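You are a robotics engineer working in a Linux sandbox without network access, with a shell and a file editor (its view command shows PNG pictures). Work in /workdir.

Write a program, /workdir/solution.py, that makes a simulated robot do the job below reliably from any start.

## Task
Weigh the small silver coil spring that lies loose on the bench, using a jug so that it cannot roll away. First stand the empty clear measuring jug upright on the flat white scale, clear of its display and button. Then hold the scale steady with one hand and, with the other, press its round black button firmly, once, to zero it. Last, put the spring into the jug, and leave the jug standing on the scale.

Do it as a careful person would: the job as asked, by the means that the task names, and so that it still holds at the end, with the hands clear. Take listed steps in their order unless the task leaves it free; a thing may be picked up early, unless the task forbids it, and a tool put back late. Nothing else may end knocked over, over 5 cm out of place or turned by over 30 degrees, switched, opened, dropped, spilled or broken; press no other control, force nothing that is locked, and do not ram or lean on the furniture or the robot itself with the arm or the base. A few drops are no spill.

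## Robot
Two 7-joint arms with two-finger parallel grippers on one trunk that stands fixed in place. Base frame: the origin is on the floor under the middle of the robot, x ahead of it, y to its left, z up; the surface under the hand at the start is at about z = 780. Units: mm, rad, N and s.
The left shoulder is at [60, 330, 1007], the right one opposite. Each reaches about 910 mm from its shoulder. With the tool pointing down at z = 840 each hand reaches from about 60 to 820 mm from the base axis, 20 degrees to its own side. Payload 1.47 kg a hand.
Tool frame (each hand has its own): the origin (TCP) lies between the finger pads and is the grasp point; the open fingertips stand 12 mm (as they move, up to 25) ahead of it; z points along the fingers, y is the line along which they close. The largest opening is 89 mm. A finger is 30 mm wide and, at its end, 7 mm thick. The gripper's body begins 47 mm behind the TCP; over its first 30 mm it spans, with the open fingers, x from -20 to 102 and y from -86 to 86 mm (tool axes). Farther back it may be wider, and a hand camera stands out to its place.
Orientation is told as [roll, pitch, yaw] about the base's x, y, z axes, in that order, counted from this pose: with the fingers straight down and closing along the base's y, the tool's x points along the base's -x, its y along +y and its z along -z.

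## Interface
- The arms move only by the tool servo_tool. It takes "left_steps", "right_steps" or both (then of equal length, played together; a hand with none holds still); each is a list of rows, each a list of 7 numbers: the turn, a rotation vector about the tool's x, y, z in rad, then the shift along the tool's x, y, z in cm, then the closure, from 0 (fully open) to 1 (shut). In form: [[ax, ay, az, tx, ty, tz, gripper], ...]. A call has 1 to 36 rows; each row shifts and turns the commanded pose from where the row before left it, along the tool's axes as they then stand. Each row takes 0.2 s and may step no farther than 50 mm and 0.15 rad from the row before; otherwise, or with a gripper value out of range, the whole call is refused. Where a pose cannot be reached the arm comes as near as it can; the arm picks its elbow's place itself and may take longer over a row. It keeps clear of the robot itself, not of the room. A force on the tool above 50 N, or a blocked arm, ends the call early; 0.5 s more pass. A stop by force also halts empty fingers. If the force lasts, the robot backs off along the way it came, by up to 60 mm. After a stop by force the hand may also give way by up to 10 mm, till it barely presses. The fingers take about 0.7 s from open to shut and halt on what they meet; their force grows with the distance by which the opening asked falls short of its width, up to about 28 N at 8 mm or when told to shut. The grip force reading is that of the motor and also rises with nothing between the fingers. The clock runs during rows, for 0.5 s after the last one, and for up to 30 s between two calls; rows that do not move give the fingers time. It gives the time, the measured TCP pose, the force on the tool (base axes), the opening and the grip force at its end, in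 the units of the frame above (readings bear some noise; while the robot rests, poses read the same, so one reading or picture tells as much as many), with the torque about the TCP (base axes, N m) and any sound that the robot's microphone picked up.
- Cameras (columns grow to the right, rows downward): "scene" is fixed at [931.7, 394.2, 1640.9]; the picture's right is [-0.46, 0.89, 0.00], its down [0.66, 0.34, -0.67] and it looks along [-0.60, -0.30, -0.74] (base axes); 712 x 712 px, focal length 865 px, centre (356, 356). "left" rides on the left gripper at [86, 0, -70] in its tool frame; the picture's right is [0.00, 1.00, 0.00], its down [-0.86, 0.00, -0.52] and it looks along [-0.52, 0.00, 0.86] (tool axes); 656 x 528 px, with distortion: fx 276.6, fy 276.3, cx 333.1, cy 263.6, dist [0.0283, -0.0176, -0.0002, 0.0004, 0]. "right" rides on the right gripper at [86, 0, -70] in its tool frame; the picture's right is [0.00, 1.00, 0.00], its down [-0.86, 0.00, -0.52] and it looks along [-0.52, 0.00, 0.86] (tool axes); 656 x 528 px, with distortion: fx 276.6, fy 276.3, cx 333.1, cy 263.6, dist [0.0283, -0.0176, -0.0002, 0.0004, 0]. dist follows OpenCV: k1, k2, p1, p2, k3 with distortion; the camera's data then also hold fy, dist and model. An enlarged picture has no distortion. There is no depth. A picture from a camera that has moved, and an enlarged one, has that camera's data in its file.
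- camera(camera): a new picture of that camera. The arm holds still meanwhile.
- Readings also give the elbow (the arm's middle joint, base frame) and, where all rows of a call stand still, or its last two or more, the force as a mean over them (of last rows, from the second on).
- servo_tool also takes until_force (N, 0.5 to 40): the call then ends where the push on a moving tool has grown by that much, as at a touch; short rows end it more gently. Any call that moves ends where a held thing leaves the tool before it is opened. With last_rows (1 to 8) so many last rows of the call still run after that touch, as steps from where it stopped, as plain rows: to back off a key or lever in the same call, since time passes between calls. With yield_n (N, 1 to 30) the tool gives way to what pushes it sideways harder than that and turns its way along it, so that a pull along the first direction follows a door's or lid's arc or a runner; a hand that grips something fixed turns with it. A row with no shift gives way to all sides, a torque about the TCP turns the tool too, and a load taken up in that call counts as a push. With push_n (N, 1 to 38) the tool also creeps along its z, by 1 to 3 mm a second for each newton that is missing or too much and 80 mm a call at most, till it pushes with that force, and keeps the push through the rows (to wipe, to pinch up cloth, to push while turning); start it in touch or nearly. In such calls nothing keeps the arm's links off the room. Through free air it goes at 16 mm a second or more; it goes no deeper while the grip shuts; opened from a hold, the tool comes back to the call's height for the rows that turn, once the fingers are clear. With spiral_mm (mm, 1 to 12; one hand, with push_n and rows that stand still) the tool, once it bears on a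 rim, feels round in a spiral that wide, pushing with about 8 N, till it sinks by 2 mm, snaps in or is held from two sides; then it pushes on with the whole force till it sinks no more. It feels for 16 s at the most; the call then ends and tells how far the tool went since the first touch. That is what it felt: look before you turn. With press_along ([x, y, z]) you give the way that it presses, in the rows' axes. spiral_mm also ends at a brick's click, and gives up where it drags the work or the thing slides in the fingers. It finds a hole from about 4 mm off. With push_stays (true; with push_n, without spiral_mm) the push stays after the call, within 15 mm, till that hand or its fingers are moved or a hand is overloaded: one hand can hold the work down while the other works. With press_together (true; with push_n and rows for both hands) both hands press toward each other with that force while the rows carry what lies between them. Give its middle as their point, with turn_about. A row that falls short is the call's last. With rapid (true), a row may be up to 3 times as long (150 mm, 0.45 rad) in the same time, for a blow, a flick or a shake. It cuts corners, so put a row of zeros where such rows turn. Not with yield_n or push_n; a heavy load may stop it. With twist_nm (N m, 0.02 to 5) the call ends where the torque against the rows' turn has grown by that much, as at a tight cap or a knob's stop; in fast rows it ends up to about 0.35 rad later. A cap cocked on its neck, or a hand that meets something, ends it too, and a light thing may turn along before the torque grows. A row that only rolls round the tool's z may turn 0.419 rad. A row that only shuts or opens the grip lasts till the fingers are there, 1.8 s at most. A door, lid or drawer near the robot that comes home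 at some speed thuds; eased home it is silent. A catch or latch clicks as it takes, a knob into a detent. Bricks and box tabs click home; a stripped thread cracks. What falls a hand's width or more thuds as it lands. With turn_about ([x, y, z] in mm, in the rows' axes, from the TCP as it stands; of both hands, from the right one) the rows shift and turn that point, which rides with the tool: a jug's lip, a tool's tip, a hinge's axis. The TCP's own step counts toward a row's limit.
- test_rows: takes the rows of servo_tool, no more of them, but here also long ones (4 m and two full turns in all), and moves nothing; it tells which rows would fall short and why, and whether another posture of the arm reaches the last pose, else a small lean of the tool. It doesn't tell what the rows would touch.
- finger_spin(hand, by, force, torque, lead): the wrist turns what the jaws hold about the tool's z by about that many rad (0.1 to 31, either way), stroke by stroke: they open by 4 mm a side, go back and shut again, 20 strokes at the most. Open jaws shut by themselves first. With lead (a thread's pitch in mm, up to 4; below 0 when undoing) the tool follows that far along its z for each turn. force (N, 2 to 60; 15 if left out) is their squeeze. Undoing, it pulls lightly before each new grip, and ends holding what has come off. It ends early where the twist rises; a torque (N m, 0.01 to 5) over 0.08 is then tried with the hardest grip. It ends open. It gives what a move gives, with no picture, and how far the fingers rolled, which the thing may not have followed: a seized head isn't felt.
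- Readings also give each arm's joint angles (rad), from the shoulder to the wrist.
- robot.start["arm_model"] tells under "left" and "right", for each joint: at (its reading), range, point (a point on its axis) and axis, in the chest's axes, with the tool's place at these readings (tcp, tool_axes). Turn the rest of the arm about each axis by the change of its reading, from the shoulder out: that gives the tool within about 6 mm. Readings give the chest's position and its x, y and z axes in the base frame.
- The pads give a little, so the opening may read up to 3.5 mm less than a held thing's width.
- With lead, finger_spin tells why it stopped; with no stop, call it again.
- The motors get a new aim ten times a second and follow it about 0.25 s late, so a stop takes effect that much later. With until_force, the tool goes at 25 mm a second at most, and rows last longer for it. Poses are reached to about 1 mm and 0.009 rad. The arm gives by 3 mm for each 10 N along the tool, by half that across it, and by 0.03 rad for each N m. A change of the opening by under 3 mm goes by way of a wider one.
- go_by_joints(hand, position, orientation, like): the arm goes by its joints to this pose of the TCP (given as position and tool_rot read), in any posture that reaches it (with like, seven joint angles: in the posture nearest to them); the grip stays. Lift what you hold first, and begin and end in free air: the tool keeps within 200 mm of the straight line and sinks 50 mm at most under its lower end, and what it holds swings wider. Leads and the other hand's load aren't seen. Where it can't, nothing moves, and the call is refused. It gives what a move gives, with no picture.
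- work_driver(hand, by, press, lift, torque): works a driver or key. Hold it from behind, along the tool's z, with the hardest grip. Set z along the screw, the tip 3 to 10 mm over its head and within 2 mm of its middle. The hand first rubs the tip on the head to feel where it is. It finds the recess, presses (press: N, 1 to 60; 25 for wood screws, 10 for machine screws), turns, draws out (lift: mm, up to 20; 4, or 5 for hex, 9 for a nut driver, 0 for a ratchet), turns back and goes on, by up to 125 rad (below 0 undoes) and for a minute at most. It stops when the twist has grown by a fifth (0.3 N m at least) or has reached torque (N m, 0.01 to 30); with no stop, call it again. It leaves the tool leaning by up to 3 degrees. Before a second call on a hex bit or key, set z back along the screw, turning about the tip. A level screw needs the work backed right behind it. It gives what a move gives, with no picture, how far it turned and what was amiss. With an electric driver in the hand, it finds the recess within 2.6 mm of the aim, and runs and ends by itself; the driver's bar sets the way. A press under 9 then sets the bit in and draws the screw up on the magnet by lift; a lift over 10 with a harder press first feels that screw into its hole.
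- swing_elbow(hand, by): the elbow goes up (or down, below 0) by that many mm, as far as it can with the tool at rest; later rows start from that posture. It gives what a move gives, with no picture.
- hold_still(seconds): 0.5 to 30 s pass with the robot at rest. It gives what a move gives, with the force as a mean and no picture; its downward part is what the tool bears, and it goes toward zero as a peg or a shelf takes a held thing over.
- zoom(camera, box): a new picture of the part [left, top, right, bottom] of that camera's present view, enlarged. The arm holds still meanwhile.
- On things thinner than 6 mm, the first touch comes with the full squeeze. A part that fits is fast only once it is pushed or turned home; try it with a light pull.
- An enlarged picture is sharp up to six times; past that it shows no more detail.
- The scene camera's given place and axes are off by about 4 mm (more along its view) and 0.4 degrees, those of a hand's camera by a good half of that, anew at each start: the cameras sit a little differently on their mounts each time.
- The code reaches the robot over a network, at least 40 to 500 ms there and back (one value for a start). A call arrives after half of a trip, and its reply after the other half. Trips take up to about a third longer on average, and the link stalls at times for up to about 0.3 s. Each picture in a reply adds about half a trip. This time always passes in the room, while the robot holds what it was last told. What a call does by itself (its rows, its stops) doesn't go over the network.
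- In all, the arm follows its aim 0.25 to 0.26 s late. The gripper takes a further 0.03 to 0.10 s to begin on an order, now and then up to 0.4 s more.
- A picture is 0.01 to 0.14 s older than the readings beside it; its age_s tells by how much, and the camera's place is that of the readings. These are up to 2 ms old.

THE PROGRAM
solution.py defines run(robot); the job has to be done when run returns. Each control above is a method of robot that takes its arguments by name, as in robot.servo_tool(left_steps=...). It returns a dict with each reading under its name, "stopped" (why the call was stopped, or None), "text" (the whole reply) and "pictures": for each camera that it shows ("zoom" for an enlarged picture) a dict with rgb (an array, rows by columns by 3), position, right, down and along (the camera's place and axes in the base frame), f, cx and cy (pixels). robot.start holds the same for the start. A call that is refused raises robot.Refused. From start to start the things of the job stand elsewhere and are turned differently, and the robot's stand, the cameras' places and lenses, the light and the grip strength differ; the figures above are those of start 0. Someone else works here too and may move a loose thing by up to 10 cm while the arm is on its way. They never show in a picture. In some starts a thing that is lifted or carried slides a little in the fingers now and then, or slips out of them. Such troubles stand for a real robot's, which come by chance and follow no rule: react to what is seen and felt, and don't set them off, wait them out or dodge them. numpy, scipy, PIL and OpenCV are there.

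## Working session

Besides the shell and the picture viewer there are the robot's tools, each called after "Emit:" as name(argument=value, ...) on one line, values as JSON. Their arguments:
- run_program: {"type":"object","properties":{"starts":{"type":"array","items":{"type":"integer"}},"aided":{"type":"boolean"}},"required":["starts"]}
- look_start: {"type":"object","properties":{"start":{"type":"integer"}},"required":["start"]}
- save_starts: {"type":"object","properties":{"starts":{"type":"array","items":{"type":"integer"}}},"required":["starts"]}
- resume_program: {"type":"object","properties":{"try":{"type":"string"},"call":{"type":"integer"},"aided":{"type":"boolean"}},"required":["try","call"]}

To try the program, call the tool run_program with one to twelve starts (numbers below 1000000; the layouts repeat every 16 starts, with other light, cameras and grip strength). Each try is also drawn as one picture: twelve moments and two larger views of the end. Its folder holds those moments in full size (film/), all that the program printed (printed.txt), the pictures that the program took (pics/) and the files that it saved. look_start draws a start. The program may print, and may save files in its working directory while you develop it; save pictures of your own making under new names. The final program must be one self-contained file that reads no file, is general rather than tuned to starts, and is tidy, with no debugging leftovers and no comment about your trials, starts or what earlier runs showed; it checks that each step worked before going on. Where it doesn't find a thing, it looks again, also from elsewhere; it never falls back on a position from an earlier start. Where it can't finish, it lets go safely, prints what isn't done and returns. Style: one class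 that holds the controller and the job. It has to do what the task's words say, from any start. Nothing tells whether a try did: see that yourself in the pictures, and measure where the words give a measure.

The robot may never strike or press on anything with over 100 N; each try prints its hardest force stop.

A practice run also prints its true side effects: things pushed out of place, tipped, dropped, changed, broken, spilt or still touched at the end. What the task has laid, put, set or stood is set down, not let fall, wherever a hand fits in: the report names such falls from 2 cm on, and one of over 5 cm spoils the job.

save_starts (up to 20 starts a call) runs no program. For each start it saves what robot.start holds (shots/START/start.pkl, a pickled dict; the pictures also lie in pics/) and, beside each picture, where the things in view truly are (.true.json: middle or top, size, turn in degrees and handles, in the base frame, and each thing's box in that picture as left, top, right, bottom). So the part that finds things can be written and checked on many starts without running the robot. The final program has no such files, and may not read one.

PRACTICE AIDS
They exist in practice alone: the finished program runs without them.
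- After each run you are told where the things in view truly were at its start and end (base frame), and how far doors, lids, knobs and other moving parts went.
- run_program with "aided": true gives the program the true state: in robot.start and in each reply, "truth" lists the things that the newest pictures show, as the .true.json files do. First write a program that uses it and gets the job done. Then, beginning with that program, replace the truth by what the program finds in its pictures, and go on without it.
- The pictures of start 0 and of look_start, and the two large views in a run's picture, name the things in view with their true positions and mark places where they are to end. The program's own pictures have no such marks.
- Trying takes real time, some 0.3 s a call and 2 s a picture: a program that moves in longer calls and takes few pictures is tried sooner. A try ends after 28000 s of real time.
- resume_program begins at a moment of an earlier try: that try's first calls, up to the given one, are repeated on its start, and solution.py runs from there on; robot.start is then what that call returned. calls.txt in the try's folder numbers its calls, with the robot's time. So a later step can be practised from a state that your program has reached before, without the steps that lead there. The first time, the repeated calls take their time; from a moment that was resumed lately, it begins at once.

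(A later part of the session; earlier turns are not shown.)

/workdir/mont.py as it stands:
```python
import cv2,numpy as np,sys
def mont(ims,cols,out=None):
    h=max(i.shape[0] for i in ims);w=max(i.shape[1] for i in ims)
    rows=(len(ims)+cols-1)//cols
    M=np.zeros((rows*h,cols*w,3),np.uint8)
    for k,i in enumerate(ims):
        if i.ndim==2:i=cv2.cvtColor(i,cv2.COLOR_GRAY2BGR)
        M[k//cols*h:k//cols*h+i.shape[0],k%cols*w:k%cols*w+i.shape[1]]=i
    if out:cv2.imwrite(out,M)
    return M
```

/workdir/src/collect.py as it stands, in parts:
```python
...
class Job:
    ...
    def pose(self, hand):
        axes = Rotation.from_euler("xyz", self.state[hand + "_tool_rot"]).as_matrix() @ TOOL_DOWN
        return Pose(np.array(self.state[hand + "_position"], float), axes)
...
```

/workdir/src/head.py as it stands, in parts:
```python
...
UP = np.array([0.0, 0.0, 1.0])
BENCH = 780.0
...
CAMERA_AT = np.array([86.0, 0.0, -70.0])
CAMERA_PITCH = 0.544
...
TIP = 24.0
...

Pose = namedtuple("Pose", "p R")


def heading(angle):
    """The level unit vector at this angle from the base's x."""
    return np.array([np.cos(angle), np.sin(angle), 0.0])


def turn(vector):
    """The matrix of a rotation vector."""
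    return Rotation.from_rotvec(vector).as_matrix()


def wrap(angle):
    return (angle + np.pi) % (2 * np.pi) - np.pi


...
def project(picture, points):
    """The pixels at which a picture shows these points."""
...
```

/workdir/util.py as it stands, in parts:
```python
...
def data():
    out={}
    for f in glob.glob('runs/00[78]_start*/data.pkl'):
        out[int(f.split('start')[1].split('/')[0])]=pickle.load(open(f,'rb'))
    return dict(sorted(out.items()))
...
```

View /workdir/pics/a.png

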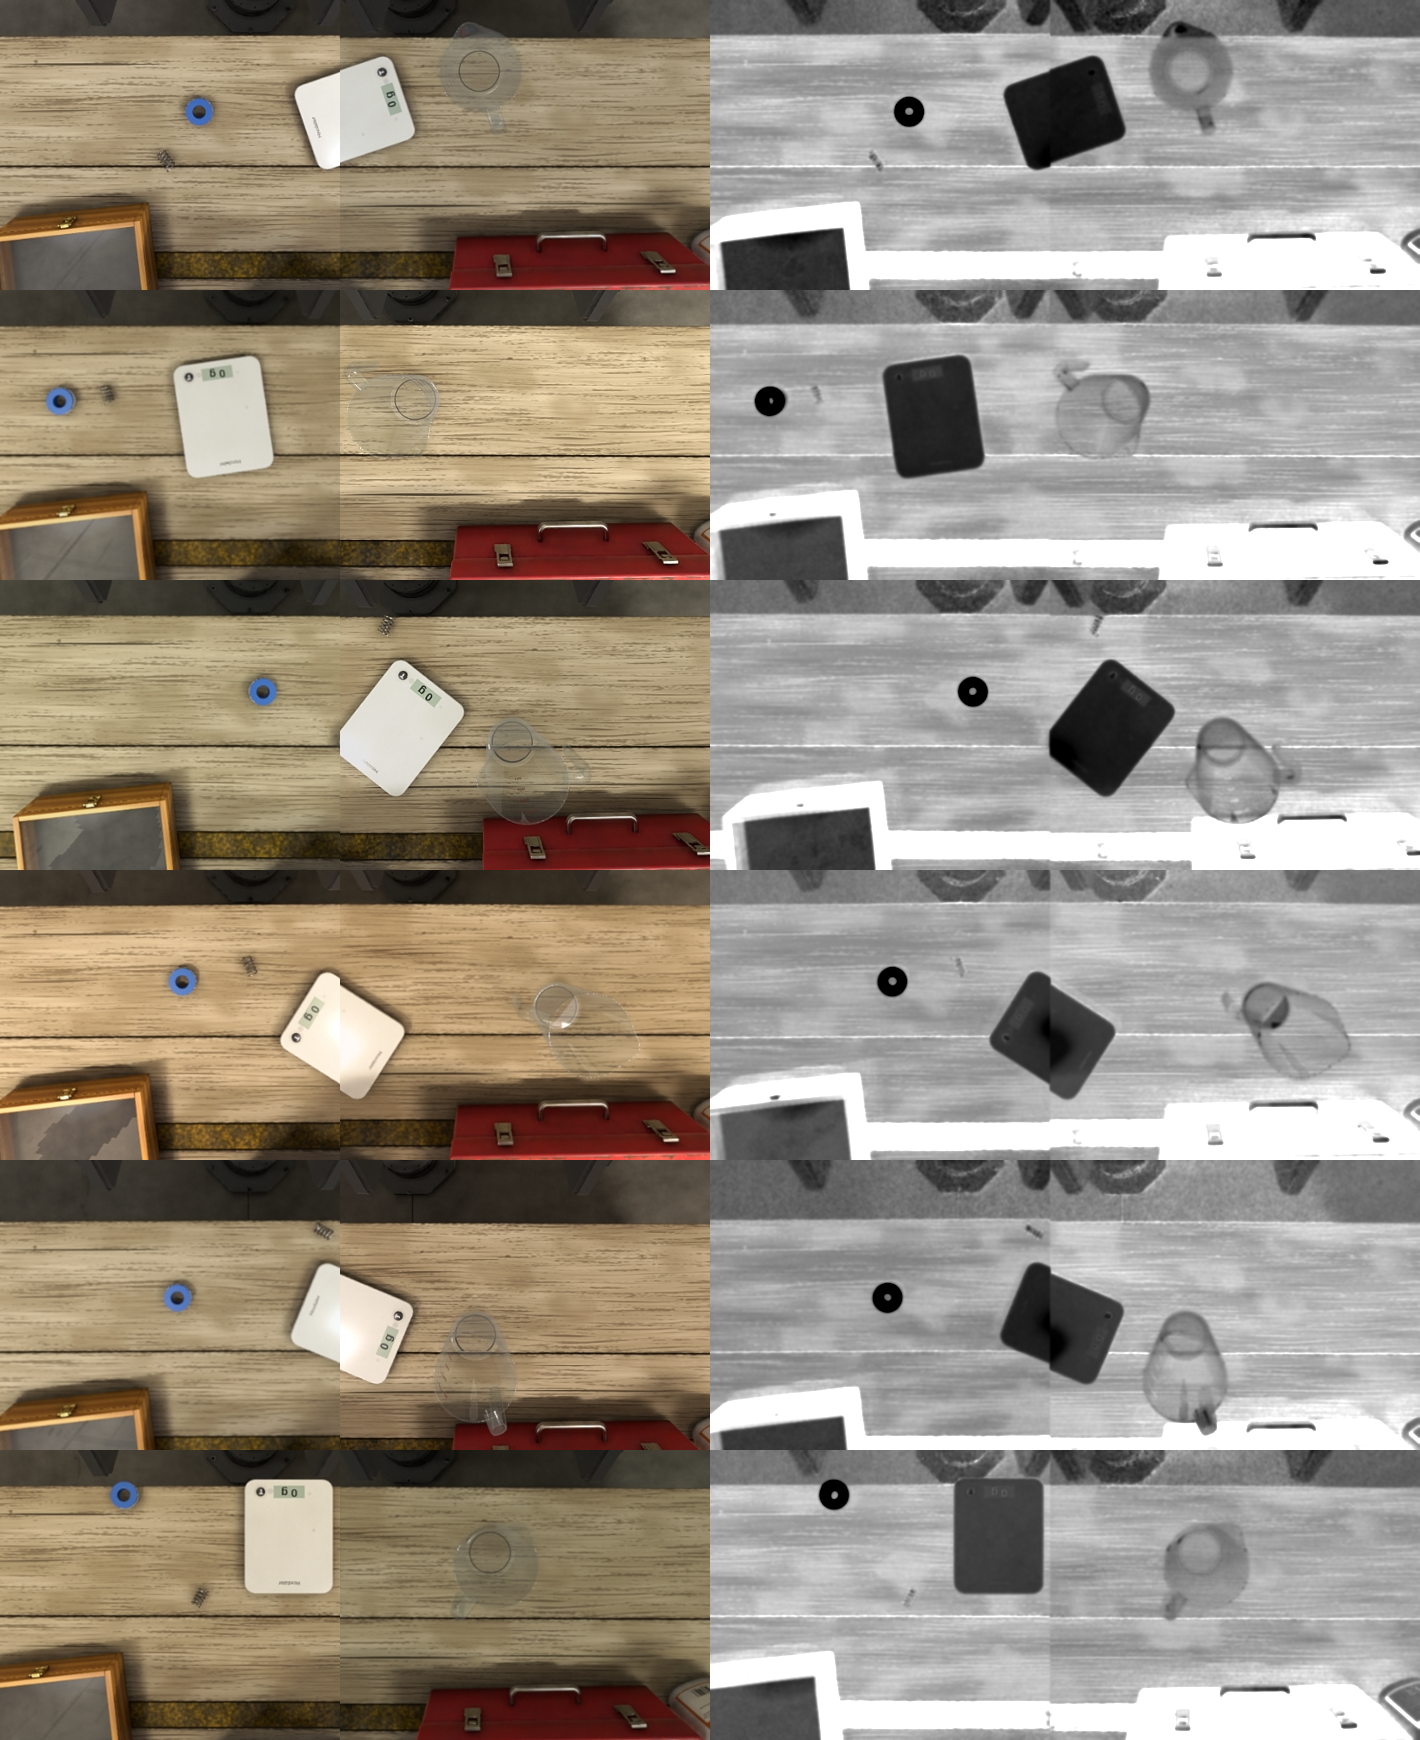

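```bash
cd /workdir; python3 - <<'E'
s=open('src/head.py').read()
s=s.replace('''Pose = namedtuple("Pose", "p R")
''','''# The things. The scale's own x runs across it and its y from the display to the far end.
SCALE_HALF = np.array([85.0, 110.0])
SCALE_TOP = BENCH + 18.0
PAN = (0.0, 18.0)
BUTTON = (55.0, -86.0)
BUTTON_TOP = SCALE_TOP + 3.0
DISPLAY = (0.0, -86.0)
JUG_HEIGHT = 145.0
JUG_FOOT = 47.0
JUG_RIM = 60.0
JUG_RING = 40.5
SPRING_LENGTH = 36.0
SPRING_WIDTH = 22.0

Pose = namedtuple("Pose", "p R")
Thing = namedtuple("Thing", "p yaw score")
Chart = namedtuple("Chart", "rgb seen points grain")
''')
open('src/head.py','w').write(s)
E
cat > src/vision.py <<'E'


def on(thing, x, y, z=0.0):
    """The point that lies at x, y, z in a thing's own axes."""
    x, y, z = (np.asarray(v, float)[..., None] for v in (x, y, z))
    return thing.p + x * heading(thing.yaw) + y * heading(thing.yaw + np.pi / 2) + z * UP


def within(thing, points):
    """These points in a thing's own axes."""
    return (np.asarray(points) - thing.p) @ turn(thing.yaw * UP)


def apart(a, b):
    """The level distance between two points."""
    return float(np.hypot(a[0] - b[0], a[1] - b[1]))


def hand_boxes(opening):
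    """The hand as boxes in its tool frame: fingers, links, body, fittings, camera."""
    gap = opening / 2
    boxes = [((-25, 25), (-53, 53), (-90, -47)), ((-38, 38), (-53, 53), (-160, -90)),
             ((-58, -35), (-20, 20), (-120, -82)), ((38, 80), (-6, 6), (-128, -88)),
             ((72, 110), (-16, 16), (-102, -64)), ((-42, 42), (-42, 42), (-280, -160))]
    for side in (-1, 1):
        boxes += [((-16, 16), (side * gap, side * (gap + 7)), (10, TIP)),
                  ((-16, 16), (side * gap, side * (gap + 14)), (-30, 14)),
                  ((-14, 14), (side * gap, side * (gap + 30)), (-50, -25)),
                  ((-8, 8), (side * gap, side * (53 + 0.8 * gap)), (-80, -38))]
    return np.array(boxes, float)


def clear_view(picture, pose, opening):
    """The mask of the pixels that the camera's own hand does not cover."""
    mask = np.ones(picture["rgb"].shape[:2], np.uint8)
    for box in hand_boxes(opening)[[0, 6, 7, 8, 9, 10, 11, 12, 13]]:
        corners = np.stack(np.meshgrid(*box), -1).reshape(-1, 3) @ pose.R.T + pose.p
        pixels = np.clip(project(picture, corners), -2e4, 2e4).astype(np.int32)
        cv2.fillConvexPoly(mask, cv2.convexHull(pixels), 0)
    return cv2.erode(mask, np.ones((5, 5), np.uint8))


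def sample(picture, points, blur=0.0):
    """The colours at an array of points (rows by columns by 3), and which of them are seen."""
    image = picture["rgb"].astype(np.float32)
    if blur > 0.4:
        image = cv2.GaussianBlur(image, (0, 0), blur)
    pixels = project(picture, points).astype(np.float32)
    rgb = cv2.remap(image, pixels, None, cv2.INTER_LINEAR, borderMode=cv2.BORDER_REPLICATE)
    return rgb, cv2.remap(picture["clear"], pixels, None, cv2.INTER_NEAREST) > 0


def chart(picture, middle, half, grain, yaw=0.0):
    """The level plane through middle as seen from straight above, one cell to each grain."""
    x, y = (np.arange(-round(h / grain), round(h / grain) + 1) * grain
            for h in np.broadcast_to(half, 2))
    points = on(Thing(np.asarray(middle, float), yaw, 0), *np.meshgrid(x, y, indexing="ij"))
    pixel = np.linalg.norm(picture["position"] - middle) / picture["f"]
    return Chart(*sample(picture, points, 0.4 * grain / pixel), points, grain)


def lightness(rgb):
    return np.log(rgb.mean(-1) + 8)


def yellowness(rgb):
    """High on wood; low on white, grey and clear things; below zero on blue ones."""
    return np.log((rgb[..., :2].mean(-1) + 8) / (rgb[..., 2] + 8))


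def smooth(image, sigma):
    return cv2.GaussianBlur(image.astype(np.float32), (0, 0), sigma)


def peaks(score, spacing, count):
    """The cells of the highest local peaks, best first."""
    cells = np.argwhere((score == ndimage.maximum_filter(score, int(spacing))) & (score > 0))
    return [tuple(c) for c in cells[np.argsort(-score[tuple(cells.T)])][:count]]


def box_kernel(half, band, yaw, grain):
    """Weights that give the mean within a turned rectangle less the mean just round it."""
    reach = int((np.hypot(*half) + band) / grain) + 1
    x, y = np.mgrid[-reach:reach + 1, -reach:reach + 1] * grain
    outside = np.maximum(abs(x * np.cos(yaw) + y * np.sin(yaw)) - half[0],
                         abs(y * np.cos(yaw) - x * np.sin(yaw)) - half[1])
    inner = np.clip(0.5 - outside / grain, 0, 1)
    outer = np.clip(0.5 - (outside - band) / grain, 0, 1) - inner
    return (inner / inner.sum() - outer / outer.sum()).astype(np.float32)


def best_box(view, feature, half, band, turns):
    """Where, and how turned, a rectangle best stands out from its surroundings."""
    yaws = np.arange(turns) * np.pi / turns
    scores = np.array([cv2.filter2D(feature, -1, box_kernel(half, band, yaw, view.grain),
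                                    borderType=cv2.BORDER_REPLICATE) for yaw in yaws])
    scores[:, ~view.seen] = -1
    k, i, j = np.unravel_index(scores.argmax(), scores.shape)
    return Thing(view.points[i, j], yaws[k], float(scores[k, i, j]))


def fit_scale(picture, guess, reach):
    """Fit the scale's top to the edges that stand against the bench. The score is the share found."""
    middles, normals, sides = [], [], []
    for axis, sign in ((0, -1), (0, 1), (1, -1), (1, 1)):
        normal = sign * np.eye(2)[axis]
        if within(guess, picture["position"])[:2] @ normal > SCALE_HALF[axis] + 40:
            continue
        for along in np.arange(22 - SCALE_HALF[1 - axis], SCALE_HALF[1 - axis] - 21, 4.0):
            middles.append(normal * SCALE_HALF + along * np.eye(2)[1 - axis])
            normals.append(normal)
            sides.append(axis)
    middles, normals, sides = np.array(middles), np.array(normals), np.array(sides)
    steps = np.arange(-reach - 3, reach + 3, 0.5)
    spots = middles[:, None] + steps[:, None] * normals[:, None]
    rgb, seen = sample(picture, on(guess, spots[..., 0], spots[..., 1]))
    blue = rgb[..., 2] / max(np.percentile(rgb[..., 2], 80), 1)
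    fall = -ndimage.gaussian_filter1d(blue, 2.0, axis=1, order=1)[:, 6:-6]
    found = steps[6:-6][fall.argmax(1)]
    use = seen.all(1) & (fall.max(1) > 0.015)
    lever = middles[:, 0] * normals[:, 1] - middles[:, 1] * normals[:, 0]
    terms = np.column_stack([normals, lever / 100])
    if min((use & (sides == 0)).sum(), (use & (sides == 1)).sum()) < 8:
        return guess._replace(score=0.0)
    shift = optimize.least_squares(lambda v: terms[use] @ v - found[use], np.zeros(3),
                                   loss="soft_l1", f_scale=0.7).x
    agree = use & (abs(terms @ shift - found) < 2.5)
    share = min(agree[sides == k].sum() / max(seen.all(1)[sides == k].sum(), 20) for k in (0, 1))
    return Thing(on(guess, shift[0], shift[1]), guess.yaw + shift[2] / 100, share)


def find_button(picture, near, reach):
    """The dark disc of the button. The score is its contrast with the white round it."""
    view = chart(picture, np.array([near[0], near[1], BUTTON_TOP]), reach + 15, 0.5)
    radius = np.hypot(*np.mgrid[-28:29, -28:29]) * 0.5
    light = lightness(view.rgb)
    dark, white = ((radius > 5) & (radius < 8.5)), ((radius > 10.5) & (radius < 14))
    contrast = cv2.filter2D(light, -1, (white / white.sum() - dark / dark.sum()).astype(np.float32))
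    contrast[~ndimage.binary_erosion(view.seen, iterations=20)] = 0
    contrast[np.linalg.norm(view.points[..., :2] - near[:2], axis=-1) > reach] = 0
    cell = np.unravel_index(contrast.argmax(), contrast.shape)
    return Thing(view.points[cell], 0.0, float(contrast[cell]))


def find_scale(picture, near, half):
    """The scale's top face, or None."""
    view = chart(picture, np.array([near[0], near[1], SCALE_TOP]), half, 4.0)
    if view.seen.sum() < 1000:
        return None
    rgb = view.rgb.min(-1)
    white = np.clip(rgb / np.percentile(rgb[view.seen], 98), 0.4, 0.8)
    white[~view.seen] = 0.55
    scale = best_box(view, white.astype(np.float32), SCALE_HALF, 16, 45)
    for reach in (14, 6):
        scale = fit_scale(picture, scale, reach)
    ends = [scale, scale._replace(yaw=wrap(scale.yaw + np.pi))]
    buttons = [find_button(picture, on(end, *BUTTON), 5).score for end in ends]
    if scale.score < 0.5 or max(buttons) < min(buttons) + 0.12:
        return None
    return ends[int(np.argmax(buttons))]


def find_rings(picture, near, half, count=1):
    """Where the dark ring of a jug's foot lies in the level plane through near, best first."""
    view = chart(picture, near, np.add(half, JUG_RING + 4), 1.0)
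    light = smooth(lightness(view.rgb), 1.1)
    xx, yy, xy = (cv2.Sobel(light, -1, *order) / 4 for order in ((0, 2), (2, 0), (1, 1)))
    total, count_seen = np.zeros_like(light), np.zeros_like(light)
    seen = view.seen.astype(np.float32)
    for angle in np.arange(36) * np.pi / 36:
        c, s = np.cos(angle), np.sin(angle)
        across = c * c * xx + 2 * c * s * xy + s * s * yy
        ridge = np.tanh((across - abs(xx + yy - across)) / 0.012) * seen
        for side in (-1, 1):
            shift = np.float32([[1, 0, side * JUG_RING * s], [0, 1, side * JUG_RING * c]])
            total += cv2.warpAffine(np.maximum(ridge, -0.3), shift, light.shape[::-1])
            count_seen += cv2.warpAffine(seen, shift, light.shape[::-1])
    score = total / np.maximum(count_seen, 50)
    return [Thing(view.points[cell], 0.0, float(score[cell])) for cell in peaks(score, 40, count)]


def find_handle(picture, jug):
    """The jug with its handle's heading. The score is that heading's lead over any other."""
    yaws = np.radians(np.arange(0, 360, 3.0))
    out, across = np.meshgrid(np.arange(68, 93, 3.0), np.arange(-25, 25.1, 1.25), indexing="ij")
    points = np.array([on(jug._replace(yaw=yaw), out, across, 126) for yaw in yaws])
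    rgb, seen = sample(picture, points.reshape(-1, *points.shape[2:]), 1.0)
    looks = np.stack([yellowness(rgb), 0.15 * lightness(rgb)], -1).reshape(*points.shape[:3], 2)
    middle, left, right = (np.median(looks[:, :, abs(across[0] - at) < width], axis=2)
                           for at, width in ((0, 8), (-18, 5), (18, 5)))
    agree = ((middle - left) * (middle - right)).sum(-1)
    score = (np.sign(agree) * np.sqrt(abs(agree)) * seen.reshape(points.shape[:3]).all(2)).mean(1)
    score = ndimage.gaussian_filter1d(score, 1.0, mode="wrap")
    best = score.argmax()
    rival = score[abs(wrap(yaws - yaws[best])) > 0.4].max()
    return Thing(jug.p, wrap(yaws[best]), float(score[best] - max(rival, 0)))


def spring_spots(picture, near, half, count):
    """Small dark, greyish spots that may be the spring, likeliest first."""
    view = chart(picture, near, half, 2.0)
    light, yellow = smooth(lightness(view.rgb), 1.0), smooth(yellowness(view.rgb), 1.0)
    solid = ndimage.grey_closing(light, size=(5, 5))
    around = ndimage.grey_closing(solid, size=(23, 23))
    dark = smooth(np.minimum(around - solid, 0.5), 2.5)
    grey = smooth(np.minimum(ndimage.grey_closing(yellow, size=(17, 17)) - yellow, 0.12), 2.5)
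    xx, yy, xy = (smooth(a * b, 3.5) for gx, gy in [np.gradient(light)]
                  for a, b in ((gx, gx), (gy, gy), (gx, gy)))
    rough = np.sqrt(np.maximum((xx + yy) / 2 - np.hypot((xx - yy) / 2, xy), 0))
    score = np.cbrt((dark + 0.05) * (grey + 0.005) * np.minimum(rough, 0.04))
    blue = (view.rgb[..., 2] > 1.25 * view.rgb[..., 0] + 10)
    score[ndimage.binary_dilation(blue, iterations=5) | ~ndimage.binary_erosion(view.seen, iterations=6)] = 0
    return [Thing(view.points[cell], 0.0, float(score[cell])) for cell in peaks(score, 20, count)]
E
cat > tv.py <<'E'
import time,sys
exec(open('src/head.py').read()+open('src/vision.py').read())
from util import data,bgr,mont
def prep(p,op=89):
    d,a,r=p['down'],p['along'],p['right'];c,s=np.cos(CAMERA_PITCH),np.sin(CAMERA_PITCH)
    R=np.stack([-c*d-s*a,r,-s*d+c*a],1)
    p['clear']=clear_view(p,Pose(p['position']-R@CAMERA_AT,R),op);return p
D={s:{k:(prep(p),T) for k,(p,T) in d[0].items()} for s,d in data().items()}
def tj(T):
    y=np.radians(T['measuring jug']['yaw']);p=np.array(T['measuring jug']['centre'])-13.5*heading(y);p[2]=T['measuring jug']['foot_top_z'][0];return Thing(p,y,1)
def tt(T,n): return Thing(np.array(T[n]['centre']),np.radians(T[n]['yaw']),1)
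def err(a,b,per=2*np.pi):
    if a is None:return 'None'.ljust(26)
    return '%5.1f %5.1f %6.1f s%5.2f |'%(*(a.p-b.p)[:2],np.degrees((a.yaw-b.yaw+per/2)%per-per/2),a.score)
E
cat > t1.py <<'E'
exec(open('tv.py').read())
for s,d in D.items():
    t=time.time();T=d['scale'][1];S=tt(T,'parts scale');J=tj(T);C=tt(T,'coil spring')
    o='%2d '%s
    o+=err(find_scale(d['survey_left'][0],[520,250],(300,500)),S)+err(find_scale(d['survey_right'][0],[520,-100],(300,500)),S)+err(find_scale(d['scale'][0],S.p,220),S)
    r=find_rings(d['survey_left'][0],np.array([520,330,BENCH+1]),(200,420),2)
    o+=' J %4.1f %.2f/%.2f'%(apart(r[0].p,J.p),r[0].score,r[1].score)
    r=find_rings(d['jug_zoom'][0],J.p+[5,5,1],60,2);o+=' %.2f/%.2f '%(r[0].score,r[1].score)
    o+=err(find_handle(d['jug_zoom'][0],r[0]),J)
    sp=spring_spots(d['survey_right'][0],np.array([510,-200,791]),(190,420),12)
    o+=' C '+str([k for k,x in enumerate(sp) if apart(x.p,C.p)<20])+' %.3f %.3f'%(sp[0].score,sp[1].score)
    print(o,'%.1fs'%(time.time()-t))
E
python3 t1.py
```

```text
 1   2.1   3.4   -0.3 s 1.00 | -0.4   4.6   -0.2 s 1.00 |  2.2   0.6   -0.4 s 1.00 | J  2.1 0.91/0.27 0.86/0.26   1.0   0.0    1.0 s 0.06 | C [0] 0.124 0.113 0.7s
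 2   2.0  -2.3   -0.6 s 1.00 |  0.4  -3.9   -0.5 s 1.00 |  2.1   0.0   -0.6 s 1.00 | J  3.4 0.97/0.24 0.99/0.27   2.0  -1.0   -1.0 s 0.08 | C [1] 0.118 0.113 0.6s
 3 None                       -1.4  -2.1    0.3 s 1.00 | -0.9   2.4   -0.0 s 1.00 | J  3.7 0.95/0.35 0.99/0.20  -1.0   3.0    1.0 s 0.08 | C [0] 0.115 0.078 0.7s
 4  -0.4   1.3    0.0 s 1.00 |  2.2   1.4    0.5 s 1.00 | -0.1   1.6    0.1 s 1.00 | J  2.2 0.96/0.27 0.98/0.21  -1.0   1.0    1.0 s 0.05 | C [1] 0.115 0.105 0.7s
 5   2.8   2.2   -0.1 s 1.00 |  1.0  -1.9   -0.3 s 1.00 |  1.4   2.0   -0.1 s 1.00 | J  3.2 0.84/0.32 0.86/0.26   1.0   1.0    0.0 s 0.07 | C [1] 0.115 0.101 0.6s
 6  -0.4   1.5    0.2 s 1.00 |  2.6  -2.3   -0.0 s 1.00 | -0.2   2.1    0.2 s 1.00 | J  3.7 0.66/0.31 0.98/0.23  -1.0   2.0    1.0 s 0.07 | C [0] 0.113 0.090 0.7s
 7   2.3  -2.0   -0.4 s 1.00 |  0.5   0.3    0.1 s 1.00 |  3.6   1.1   -0.1 s 1.00 | J  3.6 1.00/0.30 0.99/0.21   2.0   1.0    0.0 s 0.08 | C [0] 0.113 0.089 0.6s
 8   1.2  -3.0   -0.2 s 1.00 |  3.5   1.9   -0.4 s 1.00 |  0.0  -0.9   -0.2 s 1.00 | J  0.7 0.79/0.28 0.93/0.25  -1.0   0.0   -1.0 s 0.07 | C [0] 0.115 0.112 0.6s
 9  -3.7   3.0    0.4 s 1.00 |  0.8  10.0    0.8 s 1.00 | -3.2   3.1    0.4 s 1.00 | J  4.3 0.68/0.26 0.98/0.21  -3.0   4.0   -1.0 s 0.07 | C [1] 0.113 0.111 0.6s
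10  -0.8   1.2    0.3 s 1.00 | -1.7  -1.5    0.2 s 1.00 | -0.9   0.6    0.4 s 1.00 | J  3.0 0.96/0.22 0.99/0.17  -1.0   1.0   -2.0 s 0.07 | C [0] 0.118 0.079 0.6s
11  -2.9   7.6    0.5 s 1.00 | -2.6  -1.1    0.6 s 1.00 | -1.5   2.3    0.5 s 0.58 | J  1.9 0.90/0.33 0.80/0.22  -1.0   2.0    1.0 s 0.08 | C [0] 0.128 0.112 0.7s
12   1.0  -3.6   -0.4 s 1.00 |  1.0  -0.8   -0.5 s 1.00 |  1.5  -3.4   -0.4 s 1.00 | J  4.3 0.70/0.28 0.99/0.28   1.0  -2.0   -1.0 s 0.06 | C [1] 0.116 0.108 0.7s
13   3.4   1.2    0.3 s 1.00 | -0.9   0.4    0.7 s 1.00 |  4.2  -1.0    0.3 s 1.00 | J  2.5 0.70/0.29 0.77/0.26   3.0  -1.0   -2.0 s 0.04 | C [0] 0.103 0.090 0.7s
14   5.1  -5.0   -0.1 s 1.00 |  2.2  -2.5   -0.2 s 1.00 |  3.9  -1.0   -0.0 s 1.00 | J  5.3 0.46/0.29 0.88/0.27   4.0  -1.0    0.0 s 0.04 | C [1] 0.117 0.113 0.7s
15   3.5   0.2    0.2 s 1.00 |  5.7  -1.7    0.1 s 1.00 |  3.8  -1.6    0.2 s 1.00 | J  3.6 0.98/0.30 0.96/0.28   3.0  -1.0    0.0 s 0.06 | C [0] 0.112 0.072 0.7s
16  -1.5   0.0   -0.1 s 1.00 |  1.6   0.4   -0.3 s 1.00 | -2.4   0.0   -0.1 s 1.00 | J  2.7 0.99/0.28 0.98/0.22  -4.0  -1.0    3.0 s 0.07 | C [0] 0.107 0.069 0.7s
```

```bash
cd /workdir; cat > t2.py <<'E'
exec(open('tv.py').read())
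ims=[]
for s in [1,2,5,10,11,14]:
  for k in ['spring_zoom','spring_far']:
    p,T=D[s][k];C=tt(T,'coil spring')
    v=chart(p,C.p,30,.2,C.yaw);ims.append(bgr(np.clip(v.rgb*1.3,0,255).astype(np.uint8)))
mont(ims[0::2]+ims[1::2],6,'pics/a.png')
E
python3 t2.py
```

```text
(no output)
```

View /workdir/pics/a.png

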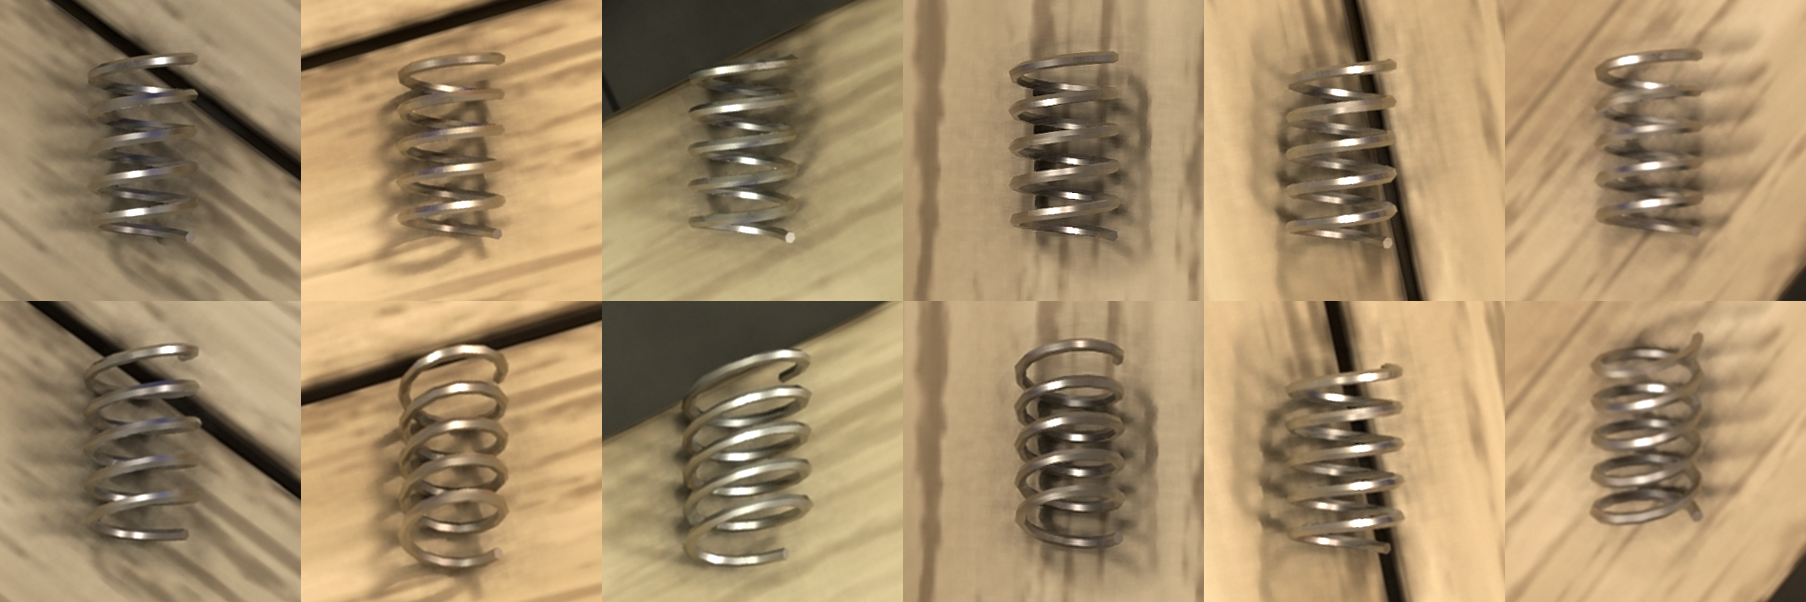

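```bash
cd /workdir; cat >> src/vision.py <<'E'


def find_spring(picture, near, half):
    """The likeliest place of a lying coil: sharp wire edges, with a row of grey glints on top."""
    view = chart(picture, near, half + 24, 0.5)
    light, yellow = smooth(lightness(view.rgb), 0.7), smooth(yellowness(view.rgb), 1.2)
    disc = cv2.getStructuringElement(cv2.MORPH_ELLIPSE, (7, 7))
    wire = cv2.morphologyEx(light, cv2.MORPH_TOPHAT, disc)
    grey = ndimage.grey_closing(yellow, size=(13, 13)) - yellow
    glint = np.clip(wire / 0.3, 0, 1) * np.clip(grey / 0.1, 0, 1)
    gx, gy = np.gradient(light)
    half_size = (SPRING_LENGTH / 2, SPRING_WIDTH / 2)
    yaws = np.arange(45) * np.pi / 45
    scores = []
    for yaw in yaws:
        along = abs(gx * np.cos(yaw) + gy * np.sin(yaw))
        edges = np.clip((0.7 * along + 0.3 * np.hypot(gx, gy)) / 0.1, 0, 1) ** 2
        coil = cv2.filter2D(edges.astype(np.float32), -1, box_kernel(half_size, 6, yaw, 0.5))
        row = cv2.filter2D(glint, -1, box_kernel((half_size[0], 6), 8, yaw, 0.5))
        scores.append(np.sqrt(np.maximum(coil, 0) * np.clip(row, 0, 0.25)))
    scores = np.array(scores)
    scores[:, ~view.seen | (abs(view.points - near).max(-1) > half)] = 0
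    k, i, j = np.unravel_index(scores.argmax(), scores.shape)
    return Thing(view.points[i, j], yaws[k], float(scores[k, i, j]))
E
cat > t3.py <<'E'
exec(open('tv.py').read())
for s,d in D.items():
    t=time.time();T=d['scale'][1];S=tt(T,'parts scale');J=tj(T);C=tt(T,'coil spring')
    o='%2d '%s
    for k in ['spring_zoom','spring_far','spring']: o+=err(find_spring(d[k][0],C.p+[3,-4,0],30),C,np.pi)
    n=find_spring(d['jug_zoom'][0],J.p+[30,0,11],130);o+=' neg %.2f'%n.score
    n=find_spring(d['scale'][0],S.p,100);o+=' %.2f'%n.score
    sp=spring_spots(d['survey_right'][0],np.array([510,-200,791]),(190,420),4)
    o+=' '+' '.join(str(x.p[:2].astype(int)) +('S' if (abs(within(S,x.p)[:2])<SCALE_HALF+15).all() else '') for x in sp if apart(x.p,C.p)>20)
    print(o,'%.1fs'%(time.time()-t))
E
python3 t3.py
```

```text
 1   0.0   2.0    0.0 s 0.22 |  4.5   5.0   -4.0 s 0.22 |  0.5   2.5    0.0 s 0.21 | neg 0.09 0.10 [ 500 -222] [470 -38]S [420 162]S 4.1s
 2  -4.0   2.0   -0.0 s 0.22 |  7.5  -2.5    4.0 s 0.22 | -1.5   1.0    4.0 s 0.19 | neg 0.07 0.20 [ 550 -246] [626  46]S [546 -64]S 3.9s
 3  -1.5  -1.5    1.0 s 0.22 | -2.0  -2.0    5.0 s 0.24 | -1.5  -1.5    1.0 s 0.19 | neg 0.10 0.22 [ 482 -464] [ 436 -194]S [608 -74]S 3.8s
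 4   2.0   0.0   -3.0 s 0.26 | -1.5  -4.0    5.0 s 0.24 |  3.0   0.0    1.0 s 0.24 | neg 0.09 0.15 [ 504 -228] [396  14]S [384  98]S 4.1s
 5  -1.5  -1.5   -2.0 s 0.33 | -2.5   1.0   -2.0 s 0.33 | -1.5  -2.0   -2.0 s 0.30 | neg 0.23 0.21 [500 -98] [602  52]S [440 176]S 3.9s
 6   0.0  -1.0   -2.0 s 0.34 |  0.0  -1.5   -6.0 s 0.34 |  2.0   0.0   -2.0 s 0.25 | neg 0.08 0.17 [474  68]S [332 208]S [ 340 -126] 4.0s
 7   0.0   1.0    1.0 s 0.27 |  0.5   1.5    1.0 s 0.23 |  0.0   1.0    1.0 s 0.24 | neg 0.05 0.12 [332 -72]S [ 332 -118]S [358 -50]S 4.3s
 8   1.0   1.0    1.0 s 0.23 |  2.5  -0.5   -3.0 s 0.24 |  1.0   1.5    1.0 s 0.21 | neg 0.06 0.13 [ 464 -268] [394 -52]S [404  -6]S 4.3s
 9  -1.5   3.0    3.0 s 0.21 | -6.5   3.0   -1.0 s 0.19 | -2.0   3.5    3.0 s 0.20 | neg 0.09 0.14 [ 500 -256] [602 208]S [610 -64]S 4.2s
10  -2.0  -1.0    4.0 s 0.30 | -2.0   2.5   -0.0 s 0.29 | -1.5   0.0   -0.0 s 0.34 | neg 0.06 0.14 [528  16]S [594 150]S [354 116]S 4.1s
11  -1.5  -0.5   10.0 s 0.32 | -1.0  -1.0    6.0 s 0.34 | -0.5   0.0    6.0 s 0.34 | neg 0.06 0.16 [ 498 -198] [600 -94]S [682  46]S 4.0s
12  -1.0  -0.5   -3.0 s 0.28 | -4.0  -4.0    1.0 s 0.26 | -0.5  -0.5    1.0 s 0.28 | neg 0.08 0.16 [ 548 -192] [426 130]S [572  92]S 4.0s
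13   1.0   1.0    0.0 s 0.27 | -0.5   1.0    0.0 s 0.33 |  2.0   2.5    0.0 s 0.21 | neg 0.09 0.15 [484  24]S [ 348 -122] [584 208]S 4.1s
14   2.0  -0.5    3.0 s 0.25 |  4.5  -1.0    3.0 s 0.31 |  3.0   0.0    3.0 s 0.19 | neg 0.20 0.09 [ 502 -260] [ 502 -120]S [450  26]S 4.0s
15   3.5  -1.0    0.0 s 0.29 |  3.0  -6.5    0.0 s 0.26 |  3.5  -0.5    0.0 s 0.22 | neg 0.07 0.07 [ 454 -180]S [552 -82]S [450  86]S 3.8s
16   1.5   0.0   -2.0 s 0.19 |  3.0   2.5    6.0 s 0.16 |  1.5   0.5   -2.0 s 0.16 | neg 0.08 0.17 [414 116]S [ 346 -118] [ 512 -100]S 4.0s
```

```bash
cd /workdir; python3 - <<'E'
s=open('src/vision.py').read()
s=s.replace('''    k, i, j = np.unravel_index(scores.argmax(), scores.shape)
    return Thing(view.points[i, j], yaws[k], float(scores[k, i, j]))
''','''@@''')
a,b,c=s.split('@@')
s=a+'''    k, i, j = np.unravel_index(scores.argmax(), scores.shape)
    return Thing(view.points[i, j], yaws[k], float(scores[k, i, j]))
'''+b+'''    best = Thing(near, 0.0, 0.0)
    for i, j in peaks(scores.max(0), 30, 4):
        if scores[:, i, j].max() > 0.08:
            tries = [Thing(view.points[i, j], yaws[scores[:, i, j].argmax()] + more, 0.0)
                     for more in np.radians(np.arange(-12, 13, 3))]
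            best = max([best] + [t._replace(score=coil_match(picture, t)) for t in tries],
                       key=lambda t: t.score)
    return best


def coil_match(picture, spring):
    """How well the picture repeats itself, one turn of wire farther along a spring's axis."""
    view = chart(picture, spring.p, (SPRING_LENGTH / 2, SPRING_WIDTH / 2 - 2), 0.35, spring.yaw)
    slope = np.gradient(smooth(lightness(view.rgb), 1.5), axis=0)
    slope = np.tanh(slope / 0.05)

    def repeat(lag):
        a, b = slope[:-lag], slope[lag:]
        return float((a * b).mean() / (np.sqrt((a * a).mean() * (b * b).mean()) + 0.02))

    pitch = round(SPRING_PITCH / view.grain)
    return max(repeat(pitch + d) for d in (-1, 0, 1)) if view.seen.mean() > 0.9 else 0.0
'''+c
s=s.replace("score[ndimage.binary_dilation(blue, iterations=5) | ~ndimage.binary_erosion(view.seen, iterations=6)] = 0","score[ndimage.binary_dilation(ndimage.binary_fill_holes(blue), iterations=6)] = 0\n    score[~ndimage.binary_erosion(view.seen, iterations=6)] = 0")
s=s.replace("blue = (view.rgb[..., 2] > 1.25 * view.rgb[..., 0] + 10)","blue = view.rgb[..., 2] > 1.25 * view.rgb[..., 0] + 10")
open('src/vision.py','w').write(s)
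s=open('src/head.py').read()
s=s.replace("SPRING_WIDTH = 22.0\n","SPRING_WIDTH = 22.0\nSPRING_PITCH = 7.1\n")
open('src/head.py','w').write(s)
E
python3 t3.py
```

```text
 1   0.0   2.0   12.0 s 0.51 |  4.5   5.0    8.0 s 0.37 |  0.5   2.5   12.0 s 0.50 | neg 0.15 0.29 [470 -38]S [420 162]S [614  26]S 3.7s
 2  -4.0   2.0    3.0 s 0.62 |-10.5   3.0    1.0 s 0.71 | -1.5   1.0    1.0 s 0.63 | neg 0.00 0.36 [626  46]S [546 -64]S [492 192]S 3.6s
 3  -1.5  -1.5    4.0 s 0.60 | -2.0  -2.0    5.0 s 0.68 | -1.5  -1.5   13.0 s 0.67 | neg 0.00 0.37 [ 436 -194]S [608 -74]S [ 452 -242]S 3.6s
 4   2.0   0.0    3.0 s 0.55 | -1.5  -4.0    2.0 s 0.72 |  3.0   0.0    4.0 s 0.63 | neg 0.28 0.38 [396  14]S [384  98]S [400  50]S 3.7s
 5  -1.5  -1.5    4.0 s 0.75 | -2.5   1.0   -2.0 s 0.72 | -1.5  -2.0    1.0 s 0.74 | neg 0.24 0.38 [602  52]S [440 176]S [466 196]S 3.7s
 6   0.0  -1.0    1.0 s 0.69 |  0.0  -1.5    0.0 s 0.74 |  2.0   0.0    1.0 s 0.67 | neg 0.09 0.37 [474  68]S [332 208]S [ 340 -126] 3.6s
 7   0.0   1.0    1.0 s 0.72 |  0.5   1.5    4.0 s 0.73 |  0.0   1.0    1.0 s 0.68 | neg 0.00 0.32 [332 -72]S [ 332 -118]S [358 -50]S 3.6s
 8   1.0   1.0    4.0 s 0.69 |  2.5  -0.5    3.0 s 0.71 |  1.0   1.5    4.0 s 0.68 | neg 0.00 0.30 [394 -52]S [404  -6]S [626  -8]S 3.6s
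 9  -1.5   3.0    9.0 s 0.58 | -6.5   3.0    2.0 s 0.70 | -2.0   3.5   12.0 s 0.68 | neg 0.27 0.31 [602 208]S [610 -64]S [482  28]S 3.6s
10  -2.0  -1.0    1.0 s 0.69 | -2.0   2.5   -0.0 s 0.71 | -1.5   0.0    3.0 s 0.69 | neg 0.00 0.30 [528  16]S [594 150]S [354 116]S 3.6s
11  -1.5  -0.5    4.0 s 0.76 | -1.0  -1.0    6.0 s 0.82 | -0.5   0.0    6.0 s 0.74 | neg 0.00 0.36 [600 -94]S [682  46]S [422   0]S 3.8s
12  -1.0  -0.5    3.0 s 0.65 | -4.0  -4.0    1.0 s 0.74 | -0.5  -0.5    4.0 s 0.64 | neg 0.00 0.38 [426 130]S [572  92]S [488  92]S 3.7s
13   1.0   1.0    0.0 s 0.73 | -0.5   1.0    0.0 s 0.78 |  2.0   2.5    0.0 s 0.73 | neg 0.00 0.37 [484  24]S [ 348 -122] [584 208]S 3.8s
14   2.0  -0.5    6.0 s 0.72 |  4.5  -1.0    6.0 s 0.76 |  3.0   0.0    6.0 s 0.70 | neg 0.39 0.29 [ 502 -120]S [450  26]S [646  68]S 3.7s
15   3.5  -1.0    3.0 s 0.70 |  3.0  -6.5    3.0 s 0.63 |  3.5  -0.5    0.0 s 0.72 | neg 0.00 0.00 [ 454 -180]S [552 -82]S [450  86]S 3.7s
16   1.5   0.0    1.0 s 0.72 |  3.0   2.5    0.0 s 0.67 |  1.5   0.5   -5.0 s 0.74 | neg 0.00 0.40 [414 116]S [ 346 -118] [ 512 -100]S 3.8s
```

```bash
cd /workdir; python3 - <<'E'
s=open('src/vision.py').read()
a=s.index("    best = Thing(near, 0.0, 0.0)\n    for i, j in peaks(scores.max(0), 30, 4)")
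s=s[:a]+'''    best, rank = None, 0.0
    for i, j in peaks(scores.max(0), 30, 4):
        spring = Thing(view.points[i, j], yaws[scores[:, i, j].argmax()], scores[:, i, j].max())
        match = max(coil_match(picture, spring._replace(yaw=spring.yaw + more))
                    for more in np.radians(np.arange(-12, 13, 4)))
        if spring.score > 0.08 and match * spring.score > rank:
            best, rank = spring._replace(score=match), match * spring.score
    return best if best and best.score > COIL_MATCH else None


def coil_match(picture, spring):
    """How well the picture repeats itself one and two turns of wire along a spring's axis."""
    view = chart(picture, spring.p, (SPRING_LENGTH / 2, SPRING_WIDTH / 2 - 2), 0.35, spring.yaw)
    slope = np.tanh(np.gradient(smooth(lightness(view.rgb), 1.5), axis=0) / 0.04)

    def repeat(distance):
        lag = round(distance / view.grain)
        a, b = slope[:-lag], slope[lag:]
        return float((a * b).mean() / (np.sqrt((a * a).mean() * (b * b).mean()) + 0.02))

    if view.seen.mean() < 0.9:
        return 0.0
    return max((repeat(pitch) + repeat(2 * pitch)) / 2
               for pitch in SPRING_PITCH * np.array([0.975, 1.0, 1.025, 1.05]))
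'''
open('src/vision.py','w').write(s)
s=open('src/head.py').read()
s=s.replace("\nPose = ","\n# What a find must score to be believed.\nCOIL_MATCH = 0.0\nRING_MATCH = 0.55\n\nPose = ",1)
open('src/head.py','w').write(s)
E
sed -i 's/%n.score/%(n.score if n else 0)/g; /sp=spring_spots/d; /for x in sp if/d' t3.py; python3 t3.py
```

```text
 1   0.0   2.0    0.0 s 0.35 |  4.5   5.0   -4.0 s 0.36 |  0.5   2.5    0.0 s 0.43 | neg 0.08 0.15 3.8s
 2  -4.0   2.0   -0.0 s 0.53 |-10.5   3.0   -8.0 s 0.57 | -1.5   1.0    4.0 s 0.51 | neg 0.00 0.17 3.8s
 3  -1.5  -1.5    1.0 s 0.51 | -2.0  -2.0    5.0 s 0.60 | -1.5  -1.5    1.0 s 0.57 | neg 0.02 0.30 4.0s
 4   2.0   0.0   -3.0 s 0.36 | -1.5  -4.0    5.0 s 0.64 |  3.0   0.0    1.0 s 0.47 | neg 0.09 0.32 3.9s
 5  -1.5  -1.5   -2.0 s 0.62 | -2.5   1.0   -2.0 s 0.64 | -1.5  -2.0   -2.0 s 0.59 | neg 0.14 0.18 3.9s
 6   0.0  -1.0   -2.0 s 0.56 |  0.0  -1.5   -6.0 s 0.65 |  2.0   0.0   -2.0 s 0.60 | neg 0.06 0.33 3.9s
 7   0.0   1.0    1.0 s 0.60 |  0.5   1.5    1.0 s 0.62 |  0.0   1.0    1.0 s 0.54 | neg 0.00 0.18 4.1s
 8   1.0   1.0    1.0 s 0.58 |  2.5  -0.5   -3.0 s 0.62 |  1.0   1.5    1.0 s 0.53 | neg 0.00 0.13 4.2s
 9  -1.5   3.0    3.0 s 0.43 | -6.5   3.0   -1.0 s 0.62 | -2.0   3.5    3.0 s 0.58 | neg 0.12 0.13 3.8s
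10  -2.0  -1.0    4.0 s 0.60 | -2.0   2.5   -0.0 s 0.63 | -1.5   0.0   -0.0 s 0.61 | neg 0.00 0.16 3.9s
11  -1.5  -0.5   10.0 s 0.64 | -1.0  -1.0    6.0 s 0.72 | -0.5   0.0    6.0 s 0.60 | neg 0.00 0.37 3.7s
12  -1.0  -0.5   -3.0 s 0.49 | -4.0  -4.0    1.0 s 0.69 | -0.5  -0.5    1.0 s 0.51 | neg 0.00 0.35 3.7s
13   1.0   1.0    0.0 s 0.64 | -0.5   1.0    0.0 s 0.71 |  2.0   2.5    0.0 s 0.63 | neg 0.00 0.33 3.7s
14   2.0  -0.5    3.0 s 0.62 |  4.5  -1.0    3.0 s 0.69 |  3.0   0.0    3.0 s 0.61 | neg 0.37 0.10 3.6s
15   3.5  -1.0    0.0 s 0.64 |  3.0  -6.5    0.0 s 0.53 |  3.5  -0.5    0.0 s 0.64 | neg 0.00 0.00 3.5s
16   1.5   0.0   -2.0 s 0.61 |  3.0   2.5    6.0 s 0.54 |  1.5   0.5   -2.0 s 0.62 | neg 0.00 0.19 3.5s
```

```bash
cd /workdir; cat > t4.py <<'E'
exec(open('tv.py').read())
cands=[]
for s,d in D.items():
    T=d['scale'][1];S=tt(T,'parts scale');J=tj(T);C=tt(T,'coil spring')
    for k in ['spring_zoom','spring_far','spring']: cands.append((1,s,d[k][0],find_spring(d[k][0],C.p+[3,-4,0],30)))
    for p,c,h in [(d['jug_zoom'][0],J.p+[30,0,11],130),(d['scale'][0],S.p,110),(d['jug'][0],np.array([780,J.p[1],791]),100)]:
        n=find_spring(p,c,h)
        if n: cands.append((0,s,p,n))
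def cm(picture,spring,blur,sat,strips,lags,floor):
    view = chart(picture, spring.p, (SPRING_LENGTH / 2, SPRING_WIDTH / 2 - 2), 0.35, spring.yaw)
    L=lightness(view.rgb)
    slope = np.tanh(np.gradient(smooth(L, blur), axis=0) / sat)
    slope=slope-ndimage.uniform_filter1d(slope,20,axis=0)
    def rep(S,d):
        lag=round(d/.35);a,b=S[:-lag],S[lag:]
        return (a*b).mean()/(np.sqrt((a*a).mean()*(b*b).mean())+floor)
    parts=np.array_split(slope,strips,1)
    if strips==3: parts=parts[::2]
    return min(max(np.mean([rep(S,l*p) for l in lags]) for p in (6.7,7,7.35)) for S in parts)
for cfg in [(1.5,.04,1,[1],.02),(1.5,.04,2,[1],.02),(1.5,.04,3,[1],.02),(1.5,.04,3,[1],.08),(2.5,.03,3,[1],.08),(1.5,.02,3,[1],.08),(1.5,.04,3,[1,2],.08),(2.5,.02,2,[1,2],.08),(2.5,.02,3,[1,2],.08)]:
    v=np.array([max(cm(p,t._replace(yaw=t.yaw+m),*cfg) for m in np.radians(np.arange(-12,13,4))) for _,_,p,t in cands]);l=np.array([c[0] for c in cands])
    print(cfg,np.sort(v[l==1])[:5].round(2),np.sort(v[l==0])[-5:].round(2))
E
python3 t4.py
```

```text
(1.5, 0.04, 1, [1], 0.02) [0.4  0.49 0.51 0.53 0.56] [0.53 0.53 0.53 0.54 0.56]
(1.5, 0.04, 2, [1], 0.02) [0.26 0.26 0.3  0.4  0.46] [0.52 0.52 0.53 0.53 0.55]
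(1.5, 0.04, 3, [1], 0.02) [0.19 0.2  0.21 0.43 0.52] [0.52 0.53 0.54 0.54 0.56]
(1.5, 0.04, 3, [1], 0.08) [0.16 0.17 0.19 0.38 0.45] [0.41 0.41 0.43 0.43 0.43]
(2.5, 0.03, 3, [1], 0.08) [0.16 0.23 0.26 0.39 0.46] [0.41 0.41 0.41 0.43 0.43]
(1.5, 0.02, 3, [1], 0.08) [0.17 0.19 0.23 0.42 0.44] [0.4  0.4  0.41 0.42 0.44]
(1.5, 0.04, 3, [1, 2], 0.08) [0.21 0.22 0.25 0.28 0.29] [0.31 0.31 0.32 0.33 0.33]
(2.5, 0.02, 2, [1, 2], 0.08) [0.24 0.25 0.31 0.32 0.37] [0.27 0.28 0.29 0.29 0.31]
(2.5, 0.02, 3, [1, 2], 0.08) [0.25 0.26 0.27 0.29 0.32] [0.31 0.31 0.32 0.34 0.36]
```

```bash
cd /workdir; sed -i '/^for cfg/,$d' t4.py; cat >> t4.py <<'E'
cfg=(1.5,.04,2,[1],.02)
v=np.array([max(cm(p,t._replace(yaw=t.yaw+m),*cfg) for m in np.radians(np.arange(-12,13,4))) for _,_,p,t in cands]);l=np.array([c[0] for c in cands])
o=[i for i in np.argsort(-v) if not l[i]][:18]+[i for i in np.argsort(v) if l[i]][:6]
ims=[]
for i in o:
    _,s,p,t=cands[i];im=bgr(chart(p,t.p,25,.4,t.yaw).rgb.astype(np.uint8));cv2.putText(im,'%d %.2f'%(s,v[i]),(2,12),0,.45,(0,0,255));ims.append(im)
mont(ims,12,'pics/a.png')
E
python3 t4.py
```

```text
(no output)
```

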